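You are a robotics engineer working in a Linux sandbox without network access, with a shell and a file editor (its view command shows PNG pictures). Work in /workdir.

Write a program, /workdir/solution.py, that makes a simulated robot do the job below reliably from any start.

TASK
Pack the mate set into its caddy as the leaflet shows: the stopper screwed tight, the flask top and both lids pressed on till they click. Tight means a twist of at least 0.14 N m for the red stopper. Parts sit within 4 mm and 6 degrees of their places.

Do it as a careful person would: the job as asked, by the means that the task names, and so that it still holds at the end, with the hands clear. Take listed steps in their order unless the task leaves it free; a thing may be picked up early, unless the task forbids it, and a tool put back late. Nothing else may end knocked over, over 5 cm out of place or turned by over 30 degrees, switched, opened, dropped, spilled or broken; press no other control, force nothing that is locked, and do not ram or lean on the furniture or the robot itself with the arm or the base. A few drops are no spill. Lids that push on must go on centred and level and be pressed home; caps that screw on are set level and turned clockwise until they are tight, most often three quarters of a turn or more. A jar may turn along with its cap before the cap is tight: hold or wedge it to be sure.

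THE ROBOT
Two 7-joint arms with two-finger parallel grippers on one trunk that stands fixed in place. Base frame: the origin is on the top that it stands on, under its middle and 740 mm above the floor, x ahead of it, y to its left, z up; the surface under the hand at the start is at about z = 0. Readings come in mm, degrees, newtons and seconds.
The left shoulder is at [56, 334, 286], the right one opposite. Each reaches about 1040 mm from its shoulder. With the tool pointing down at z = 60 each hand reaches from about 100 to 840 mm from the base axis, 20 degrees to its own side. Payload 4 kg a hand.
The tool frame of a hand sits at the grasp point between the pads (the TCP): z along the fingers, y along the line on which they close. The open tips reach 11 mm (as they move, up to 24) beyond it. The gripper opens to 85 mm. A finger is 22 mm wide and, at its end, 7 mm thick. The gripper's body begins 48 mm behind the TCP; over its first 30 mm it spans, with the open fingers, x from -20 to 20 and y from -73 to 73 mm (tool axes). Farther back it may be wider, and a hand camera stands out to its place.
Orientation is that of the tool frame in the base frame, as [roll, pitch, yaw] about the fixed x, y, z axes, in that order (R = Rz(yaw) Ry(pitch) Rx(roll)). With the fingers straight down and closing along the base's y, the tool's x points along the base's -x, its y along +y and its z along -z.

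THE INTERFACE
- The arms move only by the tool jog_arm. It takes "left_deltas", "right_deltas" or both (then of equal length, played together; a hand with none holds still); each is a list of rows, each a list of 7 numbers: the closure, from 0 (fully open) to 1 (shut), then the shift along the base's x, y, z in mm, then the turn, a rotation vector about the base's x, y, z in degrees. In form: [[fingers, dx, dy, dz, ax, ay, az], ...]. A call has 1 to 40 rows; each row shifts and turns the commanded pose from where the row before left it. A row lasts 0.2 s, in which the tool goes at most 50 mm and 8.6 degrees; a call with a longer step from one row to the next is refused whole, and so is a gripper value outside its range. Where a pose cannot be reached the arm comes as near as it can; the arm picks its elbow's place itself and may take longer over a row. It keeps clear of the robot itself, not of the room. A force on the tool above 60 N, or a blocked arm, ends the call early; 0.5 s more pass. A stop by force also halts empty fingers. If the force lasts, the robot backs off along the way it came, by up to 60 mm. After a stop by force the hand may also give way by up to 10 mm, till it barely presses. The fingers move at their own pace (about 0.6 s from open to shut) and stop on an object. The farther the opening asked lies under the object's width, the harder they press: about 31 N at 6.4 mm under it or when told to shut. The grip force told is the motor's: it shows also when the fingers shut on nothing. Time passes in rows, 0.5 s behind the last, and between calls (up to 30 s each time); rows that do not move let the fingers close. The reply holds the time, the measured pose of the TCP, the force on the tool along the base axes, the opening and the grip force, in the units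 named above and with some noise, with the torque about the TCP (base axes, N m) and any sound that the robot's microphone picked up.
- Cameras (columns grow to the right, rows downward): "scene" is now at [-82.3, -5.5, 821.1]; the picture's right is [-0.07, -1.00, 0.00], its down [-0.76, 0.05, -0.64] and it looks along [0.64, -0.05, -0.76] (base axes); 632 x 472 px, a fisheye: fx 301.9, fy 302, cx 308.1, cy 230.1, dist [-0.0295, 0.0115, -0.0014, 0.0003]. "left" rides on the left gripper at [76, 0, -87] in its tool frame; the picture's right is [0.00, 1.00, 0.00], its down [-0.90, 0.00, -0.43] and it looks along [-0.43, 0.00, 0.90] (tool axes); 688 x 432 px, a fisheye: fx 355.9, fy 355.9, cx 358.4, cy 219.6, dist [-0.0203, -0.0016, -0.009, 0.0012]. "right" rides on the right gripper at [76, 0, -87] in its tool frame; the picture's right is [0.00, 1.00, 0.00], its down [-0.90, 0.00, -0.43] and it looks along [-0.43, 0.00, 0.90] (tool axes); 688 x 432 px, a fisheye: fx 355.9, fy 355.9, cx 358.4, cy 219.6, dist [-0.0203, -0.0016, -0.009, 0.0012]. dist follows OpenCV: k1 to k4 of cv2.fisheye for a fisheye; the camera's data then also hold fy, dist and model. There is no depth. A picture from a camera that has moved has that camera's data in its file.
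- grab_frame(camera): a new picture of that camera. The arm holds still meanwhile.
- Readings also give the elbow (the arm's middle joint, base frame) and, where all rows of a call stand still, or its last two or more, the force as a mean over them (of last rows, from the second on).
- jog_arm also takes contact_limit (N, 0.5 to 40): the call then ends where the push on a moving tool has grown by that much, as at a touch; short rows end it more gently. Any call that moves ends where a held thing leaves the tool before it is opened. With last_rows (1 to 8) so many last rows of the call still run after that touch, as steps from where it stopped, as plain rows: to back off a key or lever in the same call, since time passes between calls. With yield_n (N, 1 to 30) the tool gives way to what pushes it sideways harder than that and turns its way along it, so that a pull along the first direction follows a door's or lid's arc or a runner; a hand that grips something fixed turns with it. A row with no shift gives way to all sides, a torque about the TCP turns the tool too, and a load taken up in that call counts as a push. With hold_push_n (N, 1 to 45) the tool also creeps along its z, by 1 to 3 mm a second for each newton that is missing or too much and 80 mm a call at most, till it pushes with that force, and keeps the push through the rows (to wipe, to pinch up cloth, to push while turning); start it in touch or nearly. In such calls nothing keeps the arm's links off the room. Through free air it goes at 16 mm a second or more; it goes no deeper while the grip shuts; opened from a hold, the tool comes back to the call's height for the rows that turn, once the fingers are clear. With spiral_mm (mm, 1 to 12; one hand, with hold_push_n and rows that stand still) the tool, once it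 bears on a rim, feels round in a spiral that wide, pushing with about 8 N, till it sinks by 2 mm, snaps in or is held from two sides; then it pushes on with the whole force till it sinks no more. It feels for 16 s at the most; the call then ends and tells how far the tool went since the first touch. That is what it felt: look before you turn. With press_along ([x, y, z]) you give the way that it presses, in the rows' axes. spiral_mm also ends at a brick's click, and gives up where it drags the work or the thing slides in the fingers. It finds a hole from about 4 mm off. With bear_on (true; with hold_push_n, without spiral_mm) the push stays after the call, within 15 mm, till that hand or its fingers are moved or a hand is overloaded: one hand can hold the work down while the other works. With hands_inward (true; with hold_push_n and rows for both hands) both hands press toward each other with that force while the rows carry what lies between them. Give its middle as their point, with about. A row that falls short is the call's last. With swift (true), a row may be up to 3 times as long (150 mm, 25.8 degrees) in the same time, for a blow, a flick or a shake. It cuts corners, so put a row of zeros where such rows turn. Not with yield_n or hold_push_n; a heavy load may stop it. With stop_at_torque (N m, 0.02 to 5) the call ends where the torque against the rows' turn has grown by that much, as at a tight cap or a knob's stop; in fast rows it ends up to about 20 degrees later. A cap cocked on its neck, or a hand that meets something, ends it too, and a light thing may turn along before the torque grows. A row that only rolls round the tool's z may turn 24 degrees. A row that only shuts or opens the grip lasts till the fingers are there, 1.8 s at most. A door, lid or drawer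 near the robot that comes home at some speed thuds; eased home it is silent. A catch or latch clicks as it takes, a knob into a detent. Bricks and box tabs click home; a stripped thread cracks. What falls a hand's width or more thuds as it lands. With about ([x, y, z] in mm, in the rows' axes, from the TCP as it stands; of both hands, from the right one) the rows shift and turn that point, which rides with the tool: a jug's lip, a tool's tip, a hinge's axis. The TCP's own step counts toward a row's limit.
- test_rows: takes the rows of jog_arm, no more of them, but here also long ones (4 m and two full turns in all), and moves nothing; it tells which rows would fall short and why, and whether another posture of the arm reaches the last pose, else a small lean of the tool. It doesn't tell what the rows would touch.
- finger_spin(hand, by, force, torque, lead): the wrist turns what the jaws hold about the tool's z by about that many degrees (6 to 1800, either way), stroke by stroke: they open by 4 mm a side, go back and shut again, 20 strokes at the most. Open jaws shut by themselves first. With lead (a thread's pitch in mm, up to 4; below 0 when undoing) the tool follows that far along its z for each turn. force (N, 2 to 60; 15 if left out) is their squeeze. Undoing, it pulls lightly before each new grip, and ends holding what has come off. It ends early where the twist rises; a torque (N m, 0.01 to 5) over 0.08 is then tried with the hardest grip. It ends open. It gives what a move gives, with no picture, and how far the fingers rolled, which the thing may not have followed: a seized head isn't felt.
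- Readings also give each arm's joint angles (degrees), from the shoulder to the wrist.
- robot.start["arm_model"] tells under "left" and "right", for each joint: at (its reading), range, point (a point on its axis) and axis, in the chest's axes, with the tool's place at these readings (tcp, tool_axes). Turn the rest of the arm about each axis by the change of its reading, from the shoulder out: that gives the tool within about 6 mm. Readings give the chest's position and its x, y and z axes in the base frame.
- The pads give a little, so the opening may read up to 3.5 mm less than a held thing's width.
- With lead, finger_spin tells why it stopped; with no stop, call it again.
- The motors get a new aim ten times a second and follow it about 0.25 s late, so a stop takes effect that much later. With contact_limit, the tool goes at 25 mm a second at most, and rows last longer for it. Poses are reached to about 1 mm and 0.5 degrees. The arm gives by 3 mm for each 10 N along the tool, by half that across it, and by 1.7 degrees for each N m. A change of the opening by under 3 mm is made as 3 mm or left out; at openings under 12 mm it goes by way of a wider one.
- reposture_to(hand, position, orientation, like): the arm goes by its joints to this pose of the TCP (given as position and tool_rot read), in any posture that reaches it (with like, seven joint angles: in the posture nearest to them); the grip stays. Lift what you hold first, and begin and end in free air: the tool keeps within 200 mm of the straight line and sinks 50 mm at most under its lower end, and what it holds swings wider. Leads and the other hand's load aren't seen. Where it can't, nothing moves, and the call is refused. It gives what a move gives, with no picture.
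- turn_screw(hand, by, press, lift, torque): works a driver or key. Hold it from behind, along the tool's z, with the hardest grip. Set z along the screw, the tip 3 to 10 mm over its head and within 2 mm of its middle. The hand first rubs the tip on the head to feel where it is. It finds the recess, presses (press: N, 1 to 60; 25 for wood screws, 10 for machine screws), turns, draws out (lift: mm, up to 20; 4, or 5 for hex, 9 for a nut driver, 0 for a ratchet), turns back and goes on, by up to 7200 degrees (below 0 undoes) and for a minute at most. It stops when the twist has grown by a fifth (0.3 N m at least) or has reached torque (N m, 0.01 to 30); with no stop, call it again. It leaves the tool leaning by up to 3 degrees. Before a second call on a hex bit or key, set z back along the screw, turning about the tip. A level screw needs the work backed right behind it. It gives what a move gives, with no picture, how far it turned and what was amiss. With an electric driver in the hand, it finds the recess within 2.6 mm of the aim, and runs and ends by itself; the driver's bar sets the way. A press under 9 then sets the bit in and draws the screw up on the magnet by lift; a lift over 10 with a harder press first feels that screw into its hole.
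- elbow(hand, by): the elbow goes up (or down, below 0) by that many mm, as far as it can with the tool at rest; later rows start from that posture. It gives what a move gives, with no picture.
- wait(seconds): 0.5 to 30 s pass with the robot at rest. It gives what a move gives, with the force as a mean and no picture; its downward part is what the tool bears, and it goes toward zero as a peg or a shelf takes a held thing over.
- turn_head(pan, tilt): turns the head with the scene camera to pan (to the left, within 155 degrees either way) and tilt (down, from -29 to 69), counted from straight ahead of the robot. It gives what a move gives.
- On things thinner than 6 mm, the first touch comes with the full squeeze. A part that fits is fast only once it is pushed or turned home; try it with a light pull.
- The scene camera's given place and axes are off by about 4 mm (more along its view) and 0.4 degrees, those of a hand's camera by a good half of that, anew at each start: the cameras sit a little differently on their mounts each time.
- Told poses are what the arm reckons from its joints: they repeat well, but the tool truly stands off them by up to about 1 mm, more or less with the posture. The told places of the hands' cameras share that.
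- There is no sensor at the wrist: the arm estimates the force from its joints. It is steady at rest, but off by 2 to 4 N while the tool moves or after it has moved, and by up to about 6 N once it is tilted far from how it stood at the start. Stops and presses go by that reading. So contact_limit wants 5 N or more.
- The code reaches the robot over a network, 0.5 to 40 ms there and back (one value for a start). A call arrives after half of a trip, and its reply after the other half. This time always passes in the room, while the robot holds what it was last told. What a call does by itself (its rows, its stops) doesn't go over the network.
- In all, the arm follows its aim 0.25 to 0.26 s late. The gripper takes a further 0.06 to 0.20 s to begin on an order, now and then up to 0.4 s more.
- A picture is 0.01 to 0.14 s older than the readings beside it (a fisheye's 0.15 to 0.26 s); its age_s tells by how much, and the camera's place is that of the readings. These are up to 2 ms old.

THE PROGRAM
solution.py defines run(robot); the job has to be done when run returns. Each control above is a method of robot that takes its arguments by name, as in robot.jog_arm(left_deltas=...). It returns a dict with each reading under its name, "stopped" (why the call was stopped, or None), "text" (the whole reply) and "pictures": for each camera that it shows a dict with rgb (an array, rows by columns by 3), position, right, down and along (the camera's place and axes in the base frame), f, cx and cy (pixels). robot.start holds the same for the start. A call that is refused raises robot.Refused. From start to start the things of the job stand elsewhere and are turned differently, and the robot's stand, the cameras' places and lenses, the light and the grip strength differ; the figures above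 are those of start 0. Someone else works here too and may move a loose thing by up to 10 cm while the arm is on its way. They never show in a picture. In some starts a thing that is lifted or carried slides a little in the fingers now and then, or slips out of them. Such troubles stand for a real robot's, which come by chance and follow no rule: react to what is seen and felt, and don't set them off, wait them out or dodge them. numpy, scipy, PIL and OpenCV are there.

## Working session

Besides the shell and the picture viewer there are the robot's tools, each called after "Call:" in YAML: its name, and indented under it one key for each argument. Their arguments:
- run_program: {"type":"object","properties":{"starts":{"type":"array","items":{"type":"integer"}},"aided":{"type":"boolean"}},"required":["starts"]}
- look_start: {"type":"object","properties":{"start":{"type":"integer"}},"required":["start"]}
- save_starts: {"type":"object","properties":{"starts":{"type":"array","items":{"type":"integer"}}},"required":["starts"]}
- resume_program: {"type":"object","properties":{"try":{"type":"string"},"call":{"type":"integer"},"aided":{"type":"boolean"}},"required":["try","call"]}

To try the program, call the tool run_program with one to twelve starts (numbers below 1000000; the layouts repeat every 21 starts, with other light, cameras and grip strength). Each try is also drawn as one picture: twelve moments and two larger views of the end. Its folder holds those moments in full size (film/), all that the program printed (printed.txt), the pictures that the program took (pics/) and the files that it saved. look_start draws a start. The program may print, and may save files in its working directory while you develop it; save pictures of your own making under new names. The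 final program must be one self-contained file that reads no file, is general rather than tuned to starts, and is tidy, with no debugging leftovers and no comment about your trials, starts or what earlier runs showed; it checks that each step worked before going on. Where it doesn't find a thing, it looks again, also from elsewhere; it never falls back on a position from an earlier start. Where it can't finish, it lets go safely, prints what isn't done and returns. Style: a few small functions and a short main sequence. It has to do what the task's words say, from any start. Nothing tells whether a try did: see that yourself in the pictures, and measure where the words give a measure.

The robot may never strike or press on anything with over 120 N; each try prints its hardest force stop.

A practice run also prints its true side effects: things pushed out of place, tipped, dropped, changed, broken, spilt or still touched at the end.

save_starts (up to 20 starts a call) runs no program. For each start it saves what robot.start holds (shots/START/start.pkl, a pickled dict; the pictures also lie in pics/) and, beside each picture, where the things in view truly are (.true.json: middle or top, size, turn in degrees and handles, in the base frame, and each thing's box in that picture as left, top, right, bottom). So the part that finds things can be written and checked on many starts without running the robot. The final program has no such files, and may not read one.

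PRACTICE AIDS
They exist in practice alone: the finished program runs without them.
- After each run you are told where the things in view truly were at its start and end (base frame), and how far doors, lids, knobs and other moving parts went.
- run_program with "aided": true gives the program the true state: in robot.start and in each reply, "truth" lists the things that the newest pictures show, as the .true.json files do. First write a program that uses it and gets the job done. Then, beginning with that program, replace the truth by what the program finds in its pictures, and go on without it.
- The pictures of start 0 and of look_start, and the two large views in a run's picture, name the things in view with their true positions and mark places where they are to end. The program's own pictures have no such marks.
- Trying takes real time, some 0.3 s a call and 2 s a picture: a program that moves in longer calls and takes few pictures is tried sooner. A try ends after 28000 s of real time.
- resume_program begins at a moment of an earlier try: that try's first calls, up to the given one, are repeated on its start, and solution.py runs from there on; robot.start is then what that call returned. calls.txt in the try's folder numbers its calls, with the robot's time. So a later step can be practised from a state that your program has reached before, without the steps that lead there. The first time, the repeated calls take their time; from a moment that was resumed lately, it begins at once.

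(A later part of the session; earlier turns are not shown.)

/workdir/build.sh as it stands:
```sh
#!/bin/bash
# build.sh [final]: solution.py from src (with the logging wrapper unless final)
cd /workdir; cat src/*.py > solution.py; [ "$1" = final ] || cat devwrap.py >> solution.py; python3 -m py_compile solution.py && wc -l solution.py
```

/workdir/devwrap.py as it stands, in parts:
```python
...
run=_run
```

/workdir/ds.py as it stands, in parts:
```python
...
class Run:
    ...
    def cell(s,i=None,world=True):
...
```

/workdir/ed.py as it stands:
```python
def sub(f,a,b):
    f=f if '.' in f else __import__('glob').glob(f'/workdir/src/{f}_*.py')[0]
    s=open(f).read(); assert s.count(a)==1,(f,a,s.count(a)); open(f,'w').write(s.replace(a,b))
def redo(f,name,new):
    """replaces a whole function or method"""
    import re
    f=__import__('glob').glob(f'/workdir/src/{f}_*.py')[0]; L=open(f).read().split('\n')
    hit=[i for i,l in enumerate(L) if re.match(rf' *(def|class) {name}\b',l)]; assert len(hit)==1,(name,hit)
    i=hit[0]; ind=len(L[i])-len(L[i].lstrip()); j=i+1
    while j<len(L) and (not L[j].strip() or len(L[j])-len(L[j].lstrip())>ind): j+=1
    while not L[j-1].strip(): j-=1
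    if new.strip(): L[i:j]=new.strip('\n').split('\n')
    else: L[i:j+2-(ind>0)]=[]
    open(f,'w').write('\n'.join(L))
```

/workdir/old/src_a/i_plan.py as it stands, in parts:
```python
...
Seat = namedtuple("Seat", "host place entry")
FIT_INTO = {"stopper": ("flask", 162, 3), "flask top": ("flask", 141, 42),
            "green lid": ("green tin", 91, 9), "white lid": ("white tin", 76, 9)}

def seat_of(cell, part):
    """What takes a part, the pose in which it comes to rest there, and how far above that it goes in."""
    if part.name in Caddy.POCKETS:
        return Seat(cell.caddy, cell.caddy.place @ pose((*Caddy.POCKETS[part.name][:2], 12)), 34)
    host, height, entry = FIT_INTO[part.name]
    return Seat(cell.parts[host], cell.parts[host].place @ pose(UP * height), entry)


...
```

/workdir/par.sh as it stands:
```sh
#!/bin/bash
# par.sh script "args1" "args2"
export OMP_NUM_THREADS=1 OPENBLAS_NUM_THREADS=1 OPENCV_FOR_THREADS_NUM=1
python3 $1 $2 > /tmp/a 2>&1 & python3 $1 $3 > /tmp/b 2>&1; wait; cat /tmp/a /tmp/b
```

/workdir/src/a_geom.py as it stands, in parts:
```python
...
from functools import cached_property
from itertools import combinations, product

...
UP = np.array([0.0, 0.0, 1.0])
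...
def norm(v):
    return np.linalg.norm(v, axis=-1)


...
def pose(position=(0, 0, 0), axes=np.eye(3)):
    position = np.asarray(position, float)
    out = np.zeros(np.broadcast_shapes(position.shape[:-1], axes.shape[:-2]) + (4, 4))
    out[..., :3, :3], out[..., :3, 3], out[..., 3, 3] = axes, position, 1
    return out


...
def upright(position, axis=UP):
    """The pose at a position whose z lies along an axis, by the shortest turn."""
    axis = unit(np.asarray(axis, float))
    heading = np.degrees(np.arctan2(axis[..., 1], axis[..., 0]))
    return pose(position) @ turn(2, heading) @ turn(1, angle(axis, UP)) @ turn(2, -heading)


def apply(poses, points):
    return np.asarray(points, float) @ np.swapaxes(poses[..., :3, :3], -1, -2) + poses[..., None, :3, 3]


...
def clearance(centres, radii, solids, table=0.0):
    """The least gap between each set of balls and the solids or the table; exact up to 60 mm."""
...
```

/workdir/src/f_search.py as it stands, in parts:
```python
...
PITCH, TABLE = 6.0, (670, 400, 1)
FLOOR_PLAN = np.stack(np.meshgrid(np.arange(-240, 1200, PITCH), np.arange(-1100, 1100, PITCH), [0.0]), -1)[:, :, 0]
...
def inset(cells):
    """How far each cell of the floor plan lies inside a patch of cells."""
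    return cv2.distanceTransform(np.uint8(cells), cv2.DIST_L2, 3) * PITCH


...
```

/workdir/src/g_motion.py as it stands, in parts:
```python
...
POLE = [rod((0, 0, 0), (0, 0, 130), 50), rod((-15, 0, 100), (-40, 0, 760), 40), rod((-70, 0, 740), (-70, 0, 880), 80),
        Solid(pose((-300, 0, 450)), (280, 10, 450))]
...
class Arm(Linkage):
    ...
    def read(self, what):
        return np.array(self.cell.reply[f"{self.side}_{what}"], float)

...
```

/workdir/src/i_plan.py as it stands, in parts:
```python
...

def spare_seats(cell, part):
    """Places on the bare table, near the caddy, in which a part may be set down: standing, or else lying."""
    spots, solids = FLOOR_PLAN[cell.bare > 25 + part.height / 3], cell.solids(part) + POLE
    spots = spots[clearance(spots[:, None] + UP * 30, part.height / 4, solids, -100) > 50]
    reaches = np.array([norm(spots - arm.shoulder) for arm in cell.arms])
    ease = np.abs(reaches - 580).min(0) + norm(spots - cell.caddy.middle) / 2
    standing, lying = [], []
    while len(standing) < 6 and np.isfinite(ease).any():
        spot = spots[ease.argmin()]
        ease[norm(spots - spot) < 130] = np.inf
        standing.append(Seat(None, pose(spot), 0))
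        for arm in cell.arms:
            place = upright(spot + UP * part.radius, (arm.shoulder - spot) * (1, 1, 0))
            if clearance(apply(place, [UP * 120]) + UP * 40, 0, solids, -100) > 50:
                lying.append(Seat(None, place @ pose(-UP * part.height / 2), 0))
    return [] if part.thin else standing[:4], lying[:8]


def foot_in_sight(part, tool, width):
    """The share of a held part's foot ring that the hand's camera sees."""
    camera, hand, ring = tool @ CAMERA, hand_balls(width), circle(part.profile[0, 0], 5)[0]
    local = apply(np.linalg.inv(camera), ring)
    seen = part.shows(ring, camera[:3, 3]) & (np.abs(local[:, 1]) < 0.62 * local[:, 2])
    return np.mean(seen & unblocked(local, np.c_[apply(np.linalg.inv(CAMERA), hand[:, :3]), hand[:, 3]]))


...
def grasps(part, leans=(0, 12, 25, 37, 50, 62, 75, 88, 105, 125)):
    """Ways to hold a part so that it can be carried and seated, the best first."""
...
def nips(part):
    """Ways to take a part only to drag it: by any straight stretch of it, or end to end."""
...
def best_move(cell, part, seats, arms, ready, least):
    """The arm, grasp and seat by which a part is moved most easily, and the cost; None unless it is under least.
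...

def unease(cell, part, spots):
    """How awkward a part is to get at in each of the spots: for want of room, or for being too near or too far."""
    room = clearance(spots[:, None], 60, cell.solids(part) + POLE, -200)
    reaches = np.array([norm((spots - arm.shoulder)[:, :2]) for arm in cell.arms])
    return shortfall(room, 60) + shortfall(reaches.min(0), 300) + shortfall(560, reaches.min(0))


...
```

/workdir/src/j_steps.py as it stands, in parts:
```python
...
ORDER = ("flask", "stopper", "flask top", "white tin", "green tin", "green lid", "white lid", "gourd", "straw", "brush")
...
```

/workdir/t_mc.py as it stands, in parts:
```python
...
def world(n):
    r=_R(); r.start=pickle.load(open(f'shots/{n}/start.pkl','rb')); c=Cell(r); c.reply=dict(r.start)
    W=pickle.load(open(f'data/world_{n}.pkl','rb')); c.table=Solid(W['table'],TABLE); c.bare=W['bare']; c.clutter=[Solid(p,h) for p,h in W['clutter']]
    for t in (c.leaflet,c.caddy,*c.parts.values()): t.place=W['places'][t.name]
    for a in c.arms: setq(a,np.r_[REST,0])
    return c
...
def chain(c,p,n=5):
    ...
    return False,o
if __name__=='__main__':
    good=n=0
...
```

```bash
cd /workdir && cat > /tmp/e1.py <<'EOF'
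exec(open('/workdir/ed.py').read())
sub('f',"return cv2.distanceTransform(np.uint8(cells), cv2.DIST_L2, 3) * PITCH","return cv2.distanceTransform(np.uint8(cells), cv2.DIST_L2, 3).clip(0, 100) * PITCH")
sub('a',"from itertools import combinations, product","from itertools import combinations, islice, product")
s=open('src/i_plan.py').read(); a=s.index('def spare_seats'); b=s.index('def foot_in_sight'); open('src/i_plan.py','w').write(s[:a]+s[b:])
sub('i','''def unease(cell, part, spots):''','''def leads_on(cell, part, seat):
    """Whether a part can be taken straight to its own seat from a spare one."""
    place, part.place = part.place, seat.place
    move, _ = best_move(cell, part, [seat_of(cell, part)], cell.arms, None, 9 + cell.tried["detour", part] * 2)
    part.place = place
    return move is not None


def spare_seats(cell, part):
    """Places on the bare table, near the caddy, in which a part may be set down: standing, or else lying."""
    spots, solids = FLOOR_PLAN[cell.bare > 25 + part.height / 3], cell.solids(part) + POLE
    spots = spots[clearance(spots[:, None] + UP * 30, part.height / 4, solids, -100) > 50]
    reaches = np.array([norm(spots - arm.shoulder) for arm in cell.arms])
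    ease = np.abs(reaches - 580).min(0) + norm(spots - cell.caddy.middle) / 2
    standing, lying = [], []
    while len(lying) < 12 and np.isfinite(ease).any():
        spot = spots[ease.argmin()]
        ease[norm(spots - spot) < 130] = np.inf
        standing += [] if part.thin else [Seat(None, pose(spot), 0)]
        for arm in cell.arms:
            place = upright(spot + UP * part.radius, (arm.shoulder - spot) * (1, 1, 0))
            if clearance(apply(place, [UP * 120]) + UP * 40, 0, solids, -100) > 50:
                lying.append(Seat(None, place @ pose(-UP * part.height / 2), 0))
    return [list(islice((seat for seat in seats if leads_on(cell, part, seat)), 5)) or seats[:5]
            for seats in (standing, lying)]


def unease(cell, part, spots):''')
EOF
python /tmp/e1.py && ./build.sh && cat > t_dbg.py <<'EOF'
exec(open('t_mc.py').read().split("if __name__")[0])
for n,name in ((0,'white tin'),(10,'flask'),(11,'white tin'),(5,'white tin'),(19,'stopper'))[int(sys.argv[1])::2]:
    c=world(n); p=c.parts[name]
    for k in ORDER[:ORDER.index(name)]: q=c.parts[k]; q.place=seat_of(c,q).place; q.packed=True
    t=time.process_time(); S=spare_seats(c,p); print(n,name,[[(s.place[:2,3].round().tolist(),leads_on(c,p,s)) for s in x] for x in S[1:]],f'{time.process_time()-t:.0f}')
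    t=time.process_time(); print(chain(c,p),f'{time.process_time()-t:.0f}',flush=True)
EOF
./par.sh t_dbg.py 0 1
```

```text
1879 solution.py
0 white tin [[([244.0, 109.0], True), ([125.0, 196.0], True), ([203.0, -223.0], True), ([636.0, 501.0], True), ([457.0, 705.0], True)]] 55
(True, ['l110D100', 'l105L', 'l62']) 138
11 white tin [[([99.0, 214.0], True), ([196.0, -217.0], True), ([199.0, 111.0], True), ([405.0, 751.0], True), ([390.0, 759.0], True)]] 66
(True, ['l110D100', 'l105L', 'l62']) 155
19 stopper [[([422.0, 202.0], True), ([446.0, -288.0], True)]] 37
(True, ['l90D100', 'l75']) 64
10 flask [[([151.0, -252.0], True), ([174.0, -96.0], True), ([-20.0, -92.0], True), ([182.0, 40.0], True), ([835.0, -92.0], True)]] 34
(True, ['r50D100', 'r50']) 42
5 white tin [[([561.0, -117.0], True), ([675.0, -44.0], True), ([542.0, -574.0], True), ([561.0, -553.0], True), ([466.0, -689.0], True)]] 56
(True, ['l62']) 50
```

```bash
cd /workdir && ls runs | tail -22 | head -3; sed -n '/^def best_move/,/^def plan_drag/p' src/i_plan.py; cat > t_prof.py <<'EOF'
exec(open('t_mc.py').read().split("if __name__")[0])
import cProfile,pstats
c=world(0); p=c.parts['white tin']
for k in ORDER[:3]: q=c.parts[k]; q.place=seat_of(c,q).place; q.packed=True
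print(len(grasps(p)),len(nips(p)))
cProfile.run('spare_seats(c,p)','/tmp/prof'); pstats.Stats('/tmp/prof').sort_stats('cumtime').print_stats(14)
EOF
OMP_NUM_THREADS=1 OPENBLAS_NUM_THREADS=1 python t_prof.py | cut -c1-130 | grep -v '^$'
```

```text
030_start73
030_start74
sim
def best_move(cell, part, seats, arms, ready, least):
    """The arm, grasp and seat by which a part is moved most easily, and the cost; None unless it is under least.

    Without seats, the part is only to be nipped and dragged.
    """
    best, solids = None, cell.solids(part) + POLE
    for grasp, arm in product(nips(part) if seats is None else grasps(part), arms):
        around = solids + arm.other.solids(np.r_[REST, 0])
        cost = grasp.cost + 1.2 * cell.tried[arm, grasp.kind] + 0.8 * cell.tried[arm, part] + 1.8 * (ready is arm.other)
        cost += least_cost(arm, *pick_paths(arm, part, grasp, around), around) if cost + 1.2 < least else np.inf
        for seat in (seats or [None] * (seats is None)) if cost + 0.6 < least else ():
            putting = seat and put_paths(arm, part, np.linalg.inv(grasp.tool), grasp.width, seat, around)
            total = cost + (least_cost(arm, *putting, around) if seat else 0)
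            best, least = ((arm, grasp, seat), total) if total < least else (best, least)
    return best, least


def leads_on(cell, part, seat):
    """Whether a part can be taken straight to its own seat from a spare one."""
    place, part.place = part.place, seat.place
    move, _ = best_move(cell, part, [seat_of(cell, part)], cell.arms, None, 9 + cell.tried["detour", part] * 2)
    part.place = place
    return move is not None


def spare_seats(cell, part):
    """Places on the bare table, near the caddy, in which a part may be set down: standing, or else lying."""
    spots, solids = FLOOR_PLAN[cell.bare > 25 + part.height / 3], cell.solids(part) + POLE
    spots = spots[clearance(spots[:, None] + UP * 30, part.height / 4, solids, -100) > 50]
    reaches = np.array([norm(spots - arm.shoulder) for arm in cell.arms])
    ease = np.abs(reaches - 580).min(0) + norm(spots - cell.caddy.middle) / 2
    standing, lying = [], []
    while len(lying) < 12 and np.isfinite(ease).any():
        spot = spots[ease.argmin()]
        ease[norm(spots - spot) < 130] = np.inf
        standing += [] if part.thin else [Seat(None, pose(spot), 0)]
        for arm in cell.arms:
            place = upright(spot + UP * part.radius, (arm.shoulder - spot) * (1, 1, 0))
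            if clearance(apply(place, [UP * 120]) + UP * 40, 0, solids, -100) > 50:
                lying.append(Seat(None, place @ pose(-UP * part.height / 2), 0))
    return [list(islice((seat for seat in seats if leads_on(cell, part, seat)), 5)) or seats[:5]
            for seats in (standing, lying)]


def unease(cell, part, spots):
    """How awkward a part is to get at in each of the spots: for want of room, or for being too near or too far."""
    room = clearance(spots[:, None], 60, cell.solids(part) + POLE, -200)
    reaches = np.array([norm((spots - arm.shoulder)[:, :2]) for arm in cell.arms])
    return shortfall(room, 60) + shortfall(reaches.min(0), 300) + shortfall(560, reaches.min(0))


def plan_move(cell, part, arms, ready=None):
    """The best move to a part's seat or, where that is awkward, to a place from which it will be easier."""
    best, least = best_move(cell, part, [seat_of(cell, part)], arms, ready, 25)
    detours = np.add(DETOURS, cell.tried["detour", part] * np.array([0.5, 0.5, 1.5]))
    detours[2] += shortfall(unease(cell, part, part.middle[None])[0], 250) / 25
    for seats, detour in zip((*spare_seats(cell, part), None), detours) if least > 7.5 else ():
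        other, cost = best_move(cell, part, seats, arms, ready, least - detour)
        best, least = (other, cost + detour) if other else (best, least)
    return best


def plan_drag(arm, part, grip):
262 480
Tue Dec 29 15:20:08 2026    /tmp/prof
         20033802 function calls in 45.181 seconds
   Ordered by: cumulative time
   List reduced from 222 to 14 due to restriction <14>
   ncalls  tottime  percall  cumtime  percall filename:lineno(function)
        1    0.000    0.000   45.181   45.181 {built-in method builtins.exec}
        1    0.000    0.000   45.181   45.181 <string>:1(<module>)
        1    0.004    0.004   45.181   45.181 /workdir/src/i_plan.py:122(spare_seats)
       12    0.000    0.000   45.144    3.762 /workdir/src/i_plan.py:137(<genexpr>)
       13    0.000    0.000   45.144    3.473 /workdir/src/i_plan.py:114(leads_on)
       13    0.124    0.010   45.143    3.473 /workdir/src/i_plan.py:97(best_move)
     9920    0.073    0.000   30.841    0.003 /workdir/src/g_motion.py:63(hand_room)
    15221   12.310    0.001   28.547    0.002 /workdir/src/a_geom.py:93(clearance)
     4408    0.170    0.000   28.266    0.006 /workdir/src/i_plan.py:69(pick_paths)
   449359    7.659    0.000   12.105    0.000 /workdir/src/a_geom.py:80(distance)
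    19093    0.206    0.000    9.661    0.001 /workdir/src/g_motion.py:46(solids)
     4960    0.047    0.000    6.636    0.001 /workdir/src/i_plan.py:92(least_cost)
    76372    0.347    0.000    6.597    0.000 /workdir/src/a_geom.py:88(rod)
     2361    0.176    0.000    6.551    0.003 /workdir/src/g_motion.py:77(postures)
```

```bash
cd /workdir; ls; wc -l src/*.py; cat src/i_plan.py
```

```text
__pycache__
bench.py
build.sh
data
devwrap.py
ds.py
ed.py
ev.sh
ev2.sh
fake.py
keep
keep.sh
lg.sh
lib.py
mkreplay.py
mont.py
old
par.sh
pics
runs
shots
sim.py
solution.py
src
start0
t_a.py
t_b.py
t_cloth.py
t_col.py
t_dbg.py
t_drops.py
t_far.py
t_far2.py
t_fit.py
t_grip0.py
t_grip1.py
t_grip2.py
t_id.py
t_id2.py
t_lean.py
t_mc.py
t_mc2.py
t_mkworld.py
t_moved.py
t_opt.py
t_plan.py
t_prof.py
t_r2.py
t_route.py
t_show.py
t_slide.py
t_straw.py
t_straw2.py
t_straw3.py
t_straw4.py
t_straw5.py
t_surv.py
t_surv2.py
t_tab.py
t_thin.py
t_wb.py
truthtab.py
v
x_brush.py
  105 src/a_geom.py
   91 src/b_arm.py
  255 src/d_parts.py
  164 src/e_vision.py
  130 src/f_search.py
  252 src/g_motion.py
  286 src/h_cell.py
  170 src/i_plan.py
  344 src/j_steps.py
 1797 total


# ---------------------------------------------------------------- choosing grasps

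SPINS, BACKING, DETOURS = turn(2, np.arange(0, 360, 15)), np.array([[0], [25], [50], [75]]), (3.5, 5, 7)
Grasp = namedtuple("Grasp", "cost tool width kind play", defaults=[18])


def foot_in_sight(part, tool, width):
    """The share of a held part's foot ring that the hand's camera sees."""
    camera, hand, ring = tool @ CAMERA, hand_balls(width), circle(part.profile[0, 0], 5)[0]
    local = apply(np.linalg.inv(camera), ring)
    seen = part.shows(ring, camera[:3, 3]) & (np.abs(local[:, 1]) < 0.62 * local[:, 2])
    return np.mean(seen & unblocked(local, np.c_[apply(np.linalg.inv(CAMERA), hand[:, :3]), hand[:, 3]]))


def holds(part, bands, depths, leans):
    """Ways to shut the fingers across a part between pairs of heights, in its own frame."""
    for low, high in bands:
        width = 2 * part.radius_at((low + high) / 2 + 1)
        tip, hand = tip_reach(width), hand_balls(width + 2)
        heights = np.linspace(low + 5, high - 3, 3 + int((high - low) / 18))
        height, depth, lean, roll = grid(heights, depths, leans, (0, 180))
        tools = pose(np.outer(height, UP)) @ approach(0, lean, roll, tip - depth)
        line = apply(np.linalg.inv(tools), np.outer(np.linspace(low, high, 90), UP))
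        on_pads = (np.abs(line[..., 0]) < 10.5) & (np.abs(line[..., 2] - tip + 19) < 18.5)
        contact = on_pads.mean(1) * (high - low)
        deepest = np.where(on_pads, tip - line[..., 2], 0).max(1)
        gaps = part.gap(apply(tools, hand[:, :3])) - hand[:, 3]
        cost = 14 / (contact + 1) + shortfall(deepest, 12) / 5 + shortfall(gaps[:, hand[:, 2] < -45].min(1), 8) / 4
        usable = (contact > 6) & (deepest > width / 7) & (gaps.min(1) > 0.4) & ((lean > 0) | (roll == 0))
        for k in np.flatnonzero(usable):
            yield Grasp(cost[k], tools[k], width, (part.name, lean[k], roll[k])), height[k], lean[k]


def grasps(part, leans=(0, 12, 25, 37, 50, 62, 75, 88, 105, 125)):
    """Ways to hold a part so that it can be carried and seated, the best first."""
    heaviness = np.sin(np.radians(max(angle(part.place[:3, 2], UP), 10))) * part.radius / 500
    found = [grasp._replace(cost=grasp.cost + lean / 35 + abs(height - part.height / 2) * heaviness
                            + 4 * shortfall(foot_in_sight(part, grasp.tool, grasp.width), 0.3))
             for grasp, height, lean in holds(part, part.bands, (-3, 0.5) * part.thin + (4, 10, 17), leans)]
    return sorted(found, key=lambda grasp: grasp.cost)


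def nips(part):
    """Ways to take a part only to drag it: by any straight stretch of it, or end to end."""
    sides = zip(part.profile, part.profile[1:])
    stretches = [(low, high) for (r0, low), (r1, high) in sides if abs(r1 - r0) < 1 and high - low > 9]
    found = [grasp for grasp, _, _ in holds(part, stretches, (3, 7, 11), (50, 70, 90, 110, 130))]
    for roll in (90, 270) if part.height < OPEN - 20 else ():
        tool = approach(0, 90, roll, tip_reach(part.height) + part.profile[[0, -1], 0].min() - 16)
        found.append(Grasp(1.0, shifted(tool, UP * part.height / 2), part.height, (part.name, 90, roll)))
    found = [grasp._replace(tool=turn(2, spin) @ grasp.tool, play=12) for grasp in found for spin in (0, 5, 10)]
    return sorted(found, key=lambda grasp: grasp.cost)


def room_cost(room):
    return np.where(room > 1, shortfall(room, 12) / 3, np.inf)


def backed(tools, distance):
    return tools @ pose(-UP * distance)


def raised(tools, heights):
    return shifted(tools[:, None], np.outer(heights, UP))


def pick_paths(arm, part, grasp, solids):
    """Paths (before, at and over the part) for each way round it, and their costs."""
    tools = part.place @ SPINS @ grasp.tool
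    table = np.clip(part.lowest(part.place), 0, BOARD) - 2 * part.thin
    opened = arm.hand_room(backed(tools[:, None], BACKING), hand_balls(grasp.width + grasp.play), solids, table)
    shut = arm.hand_room(raised(tools, (0, 25, 50)), hand_balls(grasp.width), solids, table)
    paths = np.stack([backed(tools, 75), tools, shifted(tools, UP * 50)], 1)
    return paths, room_cost(np.minimum(opened.min(1), shut.min(1)))


def put_paths(arm, part, grip, width, seat, solids):
    """Paths (over the seat, at it and away from it) for each way round it, and their costs."""
    tools = seat.place @ SPINS @ np.linalg.inv(grip)
    heights = seat.entry + np.arange(50, 250, 20)
    load = part.balls(np.eye(4))
    clear = clearance(apply(shifted(seat.place, np.outer(heights, UP)), load[:, :3]), load[:, 3], solids) > 45
    over = heights[clear.argmax()]
    shut = arm.hand_room(raised(tools, np.linspace(0, over, 6)), hand_balls(width), solids, -2 * part.thin)
    opened = arm.hand_room(backed(tools[:, None], BACKING), hand_balls(width + 12), solids, -2 * part.thin)
    paths = np.stack([shifted(tools, UP * over), tools, backed(tools, 75)], 1)
    return paths, room_cost(np.minimum(opened.min(1), shut.min(1)))


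def least_cost(arm, paths, costs, solids):
    usable = np.isfinite(costs)
    return (costs[usable] + arm.postures(paths[usable], solids)[1]).min() if usable.any() else np.inf


def best_move(cell, part, seats, arms, ready, least):
    """The arm, grasp and seat by which a part is moved most easily, and the cost; None unless it is under least.

    Without seats, the part is only to be nipped and dragged.
    """
    best, solids = None, cell.solids(part) + POLE
    for grasp, arm in product(nips(part) if seats is None else grasps(part), arms):
        around = solids + arm.other.solids(np.r_[REST, 0])
        cost = grasp.cost + 1.2 * cell.tried[arm, grasp.kind] + 0.8 * cell.tried[arm, part] + 1.8 * (ready is arm.other)
        cost += least_cost(arm, *pick_paths(arm, part, grasp, around), around) if cost + 1.2 < least else np.inf
        for seat in (seats or [None] * (seats is None)) if cost + 0.6 < least else ():
            putting = seat and put_paths(arm, part, np.linalg.inv(grasp.tool), grasp.width, seat, around)
            total = cost + (least_cost(arm, *putting, around) if seat else 0)
            best, least = ((arm, grasp, seat), total) if total < least else (best, least)
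    return best, least


def leads_on(cell, part, seat):
    """Whether a part can be taken straight to its own seat from a spare one."""
    place, part.place = part.place, seat.place
    move, _ = best_move(cell, part, [seat_of(cell, part)], cell.arms, None, 9 + cell.tried["detour", part] * 2)
    part.place = place
    return move is not None


def spare_seats(cell, part):
    """Places on the bare table, near the caddy, in which a part may be set down: standing, or else lying."""
    spots, solids = FLOOR_PLAN[cell.bare > 25 + part.height / 3], cell.solids(part) + POLE
    spots = spots[clearance(spots[:, None] + UP * 30, part.height / 4, solids, -100) > 50]
    reaches = np.array([norm(spots - arm.shoulder) for arm in cell.arms])
    ease = np.abs(reaches - 580).min(0) + norm(spots - cell.caddy.middle) / 2
    standing, lying = [], []
    while len(lying) < 12 and np.isfinite(ease).any():
        spot = spots[ease.argmin()]
        ease[norm(spots - spot) < 130] = np.inf
        standing += [] if part.thin else [Seat(None, pose(spot), 0)]
        for arm in cell.arms:
            place = upright(spot + UP * part.radius, (arm.shoulder - spot) * (1, 1, 0))
            if clearance(apply(place, [UP * 120]) + UP * 40, 0, solids, -100) > 50:
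                lying.append(Seat(None, place @ pose(-UP * part.height / 2), 0))
    return [list(islice((seat for seat in seats if leads_on(cell, part, seat)), 5)) or seats[:5]
            for seats in (standing, lying)]


def unease(cell, part, spots):
    """How awkward a part is to get at in each of the spots: for want of room, or for being too near or too far."""
    room = clearance(spots[:, None], 60, cell.solids(part) + POLE, -200)
    reaches = np.array([norm((spots - arm.shoulder)[:, :2]) for arm in cell.arms])
    return shortfall(room, 60) + shortfall(reaches.min(0), 300) + shortfall(560, reaches.min(0))


def plan_move(cell, part, arms, ready=None):
    """The best move to a part's seat or, where that is awkward, to a place from which it will be easier."""
    best, least = best_move(cell, part, [seat_of(cell, part)], arms, ready, 25)
    detours = np.add(DETOURS, cell.tried["detour", part] * np.array([0.5, 0.5, 1.5]))
    detours[2] += shortfall(unease(cell, part, part.middle[None])[0], 250) / 25
    for seats, detour in zip((*spare_seats(cell, part), None), detours) if least > 7.5 else ():
        other, cost = best_move(cell, part, seats, arms, ready, least - detour)
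        best, least = (other, cost + detour) if other else (best, least)
    return best


def plan_drag(arm, part, grip):
    """The tool's pose to which a nipped part is best dragged."""
    heading, length = grid(range(0, 360, 15), (0, 40, 70, 100))
    pulls, solids = turn(2, heading)[:, :3, 0] * length[:, None], arm.obstacles(part)
    tools, ends = shifted(arm.at, pulls[:, None] * np.linspace(0, 1, 6)[:, None]), part.middle + pulls
    joints = arm.solve(tools, arm.joints[2])
    room = arm.hand_room(tools, np.r_[hand_balls(arm.read("width") + 12), part.balls(grip)], solids, -100)
    room = np.minimum(room, arm.limb_room(np.nan_to_num(joints), solids))
    usable = (room.min(1) > min(5, room[0, 0] - 1)) & (arm.slack(joints).min(1) > 2)
    usable &= arm.cell.table.distance(ends * (1, 1, 0)) < 0
    costs = unease(arm.cell, part, ends) + 3 * shortfall(room[:, -1], 20) - length / 10
    return tools[np.where(usable, costs, np.inf).argmin(), -1]
```

```bash
cd /workdir; cat src/g_motion.py; cat t_prof.py; cat ed.py; cat build.sh; cat par.sh
```

```text
# ---------------------------------------------------------------- moving an arm

POLE = [rod((0, 0, 0), (0, 0, 130), 50), rod((-15, 0, 100), (-40, 0, 760), 40), rod((-70, 0, 740), (-70, 0, 880), 80),
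        Solid(pose((-300, 0, 450)), (280, 10, 450))]
REST = np.array([-60.0, -5, 0, 100, 0, 75])
LIMB_MARGIN, TRAVEL_MARGIN, LEAST_BEND = 12.0, 20.0, 14.0


class Setback(Exception):
    """A step didn't work, and may be tried afresh."""


def approach(heading, lean, roll, back):
    """Tool poses that point at the origin from so far back, leaning from upright towards a heading."""
    return turn(2, heading) @ turn(1, lean + 180) @ turn(2, roll) @ pose(-np.multiply.outer(back, UP))


def leg(a, b):
    """Postures close together from one to another."""
    return np.linspace(a, b, 3 + int(np.abs(b - a).sum() / 3))


class Arm(Linkage):
    def __init__(self, cell, side):
        super().__init__(cell.robot.start, side)
        self.cell, self.side, self.mount, self.balance = cell, side, CAMERA, Balance()
        self.closure, self.load, self.grip, self.gripped, self.chances = 0.0, None, None, 0.0, 0

    def read(self, what):
        return np.array(self.cell.reply[f"{self.side}_{what}"], float)

    @property
    def joints(self):
        return self.read("joint angles")

    @property
    def at(self):
        return pose(self.read("position"), Rotation.from_euler("xyz", self.read("tool_rot"), degrees=True).as_matrix())

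    @property
    def other(self):
        return next(arm for arm in self.cell.arms if arm is not self)

    def solids(self, joints=None):
        elbow, wrist, tool = self.frames(self.joints if joints is None else joints)
        return [rod(self.shoulder * (1, 1, 0), self.shoulder, 5, 55), rod(self.shoulder, elbow, 5, 70),
                rod(elbow, wrist, 5, 60), rod(wrist, apply(tool, [(0, 0, -150)])[0], 5, 45),
                Solid(tool @ pose((0, 0, -45)), (18, 68, 58), 5), Solid(tool @ pose((60, 0, -125)), (32, 44, 40), 8)]

    def balls(self):
        centres, radii, _ = self.limb_balls(self.joints)
        hand, column = hand_balls(self.read("width")), np.linspace(self.shoulder * (1, 1, 0), self.shoulder, 6)
        return np.c_[np.r_[centres, column, apply(self.at, hand[:, :3])], np.r_[radii, [48] * 6, hand[:, 3]]]

    def limb_room(self, joints, solids):
        centres, radii, _ = self.limb_balls(joints)
        room = np.minimum(clearance(centres[..., 1:, :], radii[1:], solids),
                          clearance(centres[..., 12:, :], radii[12:], self.solids()[:1]))
        return np.minimum(room - LIMB_MARGIN, (centres[..., 0] + 260).min(-1))

    def hand_room(self, tools, balls, solids, table=0.0):
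        return clearance(apply(tools, balls[:, :3]), balls[:, 3], solids + self.solids()[:1], table)

    def obstacles(self, *without):
        return self.cell.solids(*without) + POLE + self.other.solids()

    def room(self, joints):
        """The free air round the arm in each posture, and round its load even if that slides."""
        balls, solids, tools = hand_balls(self.read("width")), self.obstacles(), self.frames(joints)[2]
        room = np.minimum(self.limb_room(joints, solids) + LIMB_MARGIN / 2, self.hand_room(tools, balls, solids, BOARD))
        for holding in (tools, shifted(tools, -UP * 30)) if self.load else ():
            room = np.minimum(room, self.hand_room(holding, self.load.balls(self.grip), solids, BOARD))
        return room

    def postures(self, paths, solids):
        """For each path of tool poses, the handiest posture at each of its poses, and a cost (inf: none)."""
        joints = self.solve(paths[:, None], TWISTS[:, None])
        slack, bent = self.slack(joints).min(-1), joints[..., 5].min(-1)
        smooth = np.abs(np.diff(joints, axis=-2, prepend=joints[..., :1, :])).max((-1, -2)) < 45
        usable = (slack > 6) & smooth & (bent > LEAST_BEND)
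        room = np.full(slack.shape, -1.0)
        room[usable] = self.limb_room(joints[usable], solids).min(-1)
        effort = np.abs(joints[..., 0, :] - self.joints) @ (1, 1, 1, 1, 0.7, 0.7, 0.7)
        cost = (effort / 250 + np.abs(TWISTS) / 100 + shortfall(slack, 25) / 12 + shortfall(room, 35) / 15
                + shortfall(bent, 30) / 10 + shortfall(100, joints[..., 0, 0]) / 25)
        cost = np.where(room > 0, cost, np.inf)
        best = np.arange(len(paths)), cost.argmin(1)
        return joints[best], cost[best]

    def flaws(self, joints, ends):
        """A cost for each posture on a way between two ends: for passing close to things, and for tilting the load."""
        joints = np.r_[ends, joints]
        tools, room = self.frames(joints)[2], self.room(joints)
        from_ends = norm(tools[:, None, :3, 3] - tools[:2, :3, 3])
        wanted = np.minimum(TRAVEL_MARGIN, (room[:2] - 1.5 + 0.15 * from_ends).min(1))
        tilts = angle((tools @ self.grip)[:, :3, 2], UP) if self.load else 0 * room
        oddness = np.c_[-joints[:, 1], -joints[:, 5], tools[:, 2, 3] / 10]
        usual = (oddness <= np.maximum((35, -LEAST_BEND, 60), oddness[:2].max(0) + 3)).all(1)
        cost = shortfall(room, wanted) + shortfall(tilts[:2].max() + 30, tilts) / 10
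        return np.where(usual & (room >= np.minimum(wanted - 3, 8)), cost, np.inf)[2:]

    def overhead(self, ends):
        """Postures that hold the tool at various heights over the line between two ends."""
        plain = np.linspace(*ends, 5)
        tools = self.frames(plain)[2]
        chord = pose(np.linspace(tools[0, :3, 3], tools[-1, :3, 3], 5), tools[:, :3, :3])
        lifts = np.multiply.outer([0, 25, 50, 80, 120, 170, 230, 300], UP)
        found = self.solve(shifted(np.r_[tools, chord[1:-1]][:, None], lifts), np.r_[plain, plain[1:-1]][:, 2:3])
        return found[self.slack(found) > 3]

    def explore(self, ends):
        """The postures of some way between two ends, found by growing a tree of free moves from each."""
        def grow(tree, target):
            branch = min(tree, key=lambda branch: norm(branch[-1] - target))
            line = leg(branch[-1], target)
            free = np.isfinite(np.r_[self.flaws(line, ends), np.inf]).argmin()
            if free == len(line) or free > 5:
                tree.append(branch + [line[-1 if free == len(line) else free - 3]])
            return free == len(line)

        dice, trees = np.random.default_rng(0), [[[end]] for end in ends]
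        for _ in range(400):
            joints = trees[0][int(len(trees[0]) * dice.random() ** 0.5)][-1]
            stirs = dice.normal(0, 1, (20, 7)) * (70, 70, 70, 12, 12, 25, 15) * dice.uniform(0.3, 1.3)
            targets = self.solve(self.frames(joints)[2] @ nudge(stirs), joints[2] * 0.8 + stirs[:, 6])
            targets = targets[self.slack(targets) > 3]
            targets = targets[np.isfinite(self.flaws(targets, ends))]
            if len(targets):
                novelty = cKDTree([branch[-1] for branch in trees[0]]).query(targets)[0]
                grow(trees[0], targets[novelty.clip(0, 60).argmax()])
            if grow(trees[1], trees[0][-1][-1]):
                return np.array(trees[0][-1] + trees[1][-1][:-1])
            trees.reverse()
        return ends

    def shortest(self, ends, stops):
        """The shortest way between two ends, by some of the stops, that runs well clear; None if none is found."""
        stops, checked = np.r_[ends, stops], set()
        spans, flaws = stops[:, None] - stops, self.flaws(stops, ends)
        efforts = 1.5 + np.abs(spans).max(-1) / 18 + (norm(spans) / 90) ** 2
        costs = efforts + np.maximum.outer(flaws, flaws)
        for _ in range(200):
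            totals, onward = dijkstra(np.where(np.isfinite(costs), costs, 0), indices=1, return_predecessors=True)
            if not np.isfinite(totals[0]):
                break
            way = [0]
            while way[-1] != 1:
                way.append(onward[way[-1]])
            fresh = set(zip(way, way[1:])) - checked
            if not fresh:
                return stops[way]
            checked |= fresh
            for a, b in fresh:
                costs[a, b] = costs[b, a] = efforts[a, b] + self.flaws(leg(stops[a], stops[b]), ends).max()
        return None

    def route(self, goal):
        ends = np.array([self.joints, goal])
        way = self.shortest(ends, self.overhead(ends))
        return self.shortest(ends, self.explore(ends)) if way is None else way

    def hop(self, joints, tool):
        """Goes to a nearby posture by the joints or, where the robot won't, by rows along the same curve."""
        try:
            self.do("reposture_to", hand=self.side, position=tool[:3, 3].tolist(), like=joints.tolist(),
                    orientation=Rotation.from_matrix(tool[:3, :3]).as_euler("xyz", degrees=True).tolist())
        except self.cell.robot.Refused:
            curve = np.r_[[self.at], self.frames(np.linspace(self.joints, joints, 36)[1:-1])[2], [tool]]
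            self.jog([step_between(a, b) for a, b in zip(curve, curve[1:])] + [np.zeros(6)])
        if self.cell.reply["stopped"] or norm((self.at - tool)[:3, 3]) > 15 or np.abs(self.joints - joints).max() > 45:
            raise Setback(f"the {self.side} arm didn't get where it was sent")

    def travel(self, goal, tool=None):
        """Goes to a posture; False if there is no way."""
        way = self.route(goal)
        if way is None:
            return False
        stops = np.vstack([np.linspace(a, b, 2 + int(np.abs(b - a).max() / (50 if self.load else 70)))[1:]
                           for a, b in zip(way, way[1:])])
        for stop in stops[:-1]:
            self.hop(stop, self.frames(stop)[2])
        self.hop(goal, self.frames(goal)[2] if tool is None else tool)
        return True

    def go(self, paths, costs, keep_off=()):
        """Goes to the start of the best of these paths, and tells which it is."""
        usable = np.flatnonzero(np.isfinite(costs))
        joints, effort = self.postures(paths[usable], self.obstacles() + list(keep_off))
        total = costs[usable] + effort
        total[np.isfinite(total)] += np.where(self.room(joints[np.isfinite(total), 0]) < 3, np.inf, 0)
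        for _ in range(min(3, len(total))):
            best = total.argmin()
            if np.isfinite(total[best]) and self.travel(joints[best, 0], paths[usable[best], 0]):
                return usable[best]
            total += 4 * np.exp(-np.nan_to_num(norm(joints[:, 0] - joints[best, 0])) / 80)
            total[best] = np.inf
        raise Setback(f"the {self.side} arm finds no way")

    def park(self):
        if np.abs(self.joints[:6] - REST).max() > 12:
            self.travel(np.r_[REST, np.clip(self.joints[6], -150, 150)])

    def do(self, control, **arguments):
        reply = self.cell.reply = getattr(self.cell.robot, control)(**arguments)
        self.cell.snapped |= "snap" in str(reply.get("heard"))
        if self.load and self.read("width") < self.gripped / 2:
            part, self.load = self.load, None
            part.place, part.lost = self.at @ self.grip, True
            raise Setback(f"the {part.name} slipped out of the fingers")
        return reply

    def jog(self, rows, **options):
        rows = [[self.closure, *map(float, row)] for row in rows]
        return self.do("jog_arm", **{f"{self.side}_deltas": rows}, **options)

    def slide(self, goal, step=20.0, **options):
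        """Moves the tool straight to a pose."""
        whole = step_between(self.at, goal)
        count = int(min(38, 1 + max(norm(whole[:3]) / step, norm(whole[3:]) / 5)))
        return self.jog([whole / count] * count + [np.zeros(6)], **options)

    def feel(self, shift, force=8):
        """Moves the tool slowly until it touches; True if it did."""
        count = 1 + int(norm(shift) / 4)
        return bool(self.jog([np.r_[shift / count, 0, 0, 0]] * count, contact_limit=force)["stopped"])

    def fingers(self, width):
        self.closure = float(np.clip(1 - width / OPEN, 0, 1))
        return self.jog([np.zeros(6)] * 3)

    def look(self):
        self.do("wait", seconds=0.5)
        picture, self.cell.last = self.cell.robot.grab_frame(camera=self.side)["pictures"][self.side], self
        axes = Rotation.from_matrix(np.c_[picture["right"], picture["down"], picture["along"]]).as_matrix()
        tool = pose(self.read("position"), axes @ CAMERA[:3, :3].T)
        view = View(picture, tool @ self.mount, self.cell.robot_balls(), tool)
        view.gains = self.balance.gains(view, FLOOR_PLAN[self.cell.region()][::9])
        return view

    def look_at(self, target, distance, prefer, *without):
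        """Looks at a point from a free spot about so far off; prefer gives a cost for camera poses."""
        heading, lean, roll, extra = grid(range(0, 360, 45), (3, 20, 35, 50), range(0, 360, 60), (0, 50, 120))
        tools = pose(target) @ approach(heading, lean, roll, distance + extra)
        cameras = tools @ self.mount
        sights = target + unit(cameras[:, None, :3, 3] - target) * np.arange(25, distance + 80, 12)[:, None]
        room = self.hand_room(tools, hand_balls(self.read("width")), self.obstacles(), BOARD)
        hidden = shortfall(clearance(sights, 0, self.obstacles(*without)), 15)
        costs = extra / 70 + lean / 40 + hidden / 5 + prefer(cameras)
        self.go(tools[:, None], np.where(room > TRAVEL_MARGIN, costs, np.inf))
        return self.look()
exec(open('t_mc.py').read().split("if __name__")[0])
import cProfile,pstats
c=world(0); p=c.parts['white tin']
for k in ORDER[:3]: q=c.parts[k]; q.place=seat_of(c,q).place; q.packed=True
print(len(grasps(p)),len(nips(p)))
cProfile.run('spare_seats(c,p)','/tmp/prof'); pstats.Stats('/tmp/prof').sort_stats('cumtime').print_stats(14)
def sub(f,a,b):
    f=f if '.' in f else __import__('glob').glob(f'/workdir/src/{f}_*.py')[0]
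    s=open(f).read(); assert s.count(a)==1,(f,a,s.count(a)); open(f,'w').write(s.replace(a,b))
def redo(f,name,new):
    """replaces a whole function or method"""
    import re
    f=__import__('glob').glob(f'/workdir/src/{f}_*.py')[0]; L=open(f).read().split('\n')
    hit=[i for i,l in enumerate(L) if re.match(rf' *(def|class) {name}\b',l)]; assert len(hit)==1,(name,hit)
    i=hit[0]; ind=len(L[i])-len(L[i].lstrip()); j=i+1
    while j<len(L) and (not L[j].strip() or len(L[j])-len(L[j].lstrip())>ind): j+=1
    while not L[j-1].strip(): j-=1
    if new.strip(): L[i:j]=new.strip('\n').split('\n')
    else: L[i:j+2-(ind>0)]=[]
    open(f,'w').write('\n'.join(L))
#!/bin/bash
# build.sh [final]: solution.py from src (with the logging wrapper unless final)
cd /workdir; cat src/*.py > solution.py; [ "$1" = final ] || cat devwrap.py >> solution.py; python3 -m py_compile solution.py && wc -l solution.py
#!/bin/bash
# par.sh script "args1" "args2"
export OMP_NUM_THREADS=1 OPENBLAS_NUM_THREADS=1 OPENCV_FOR_THREADS_NUM=1
python3 $1 $2 > /tmp/a 2>&1 & python3 $1 $3 > /tmp/b 2>&1; wait; cat /tmp/a /tmp/b
```

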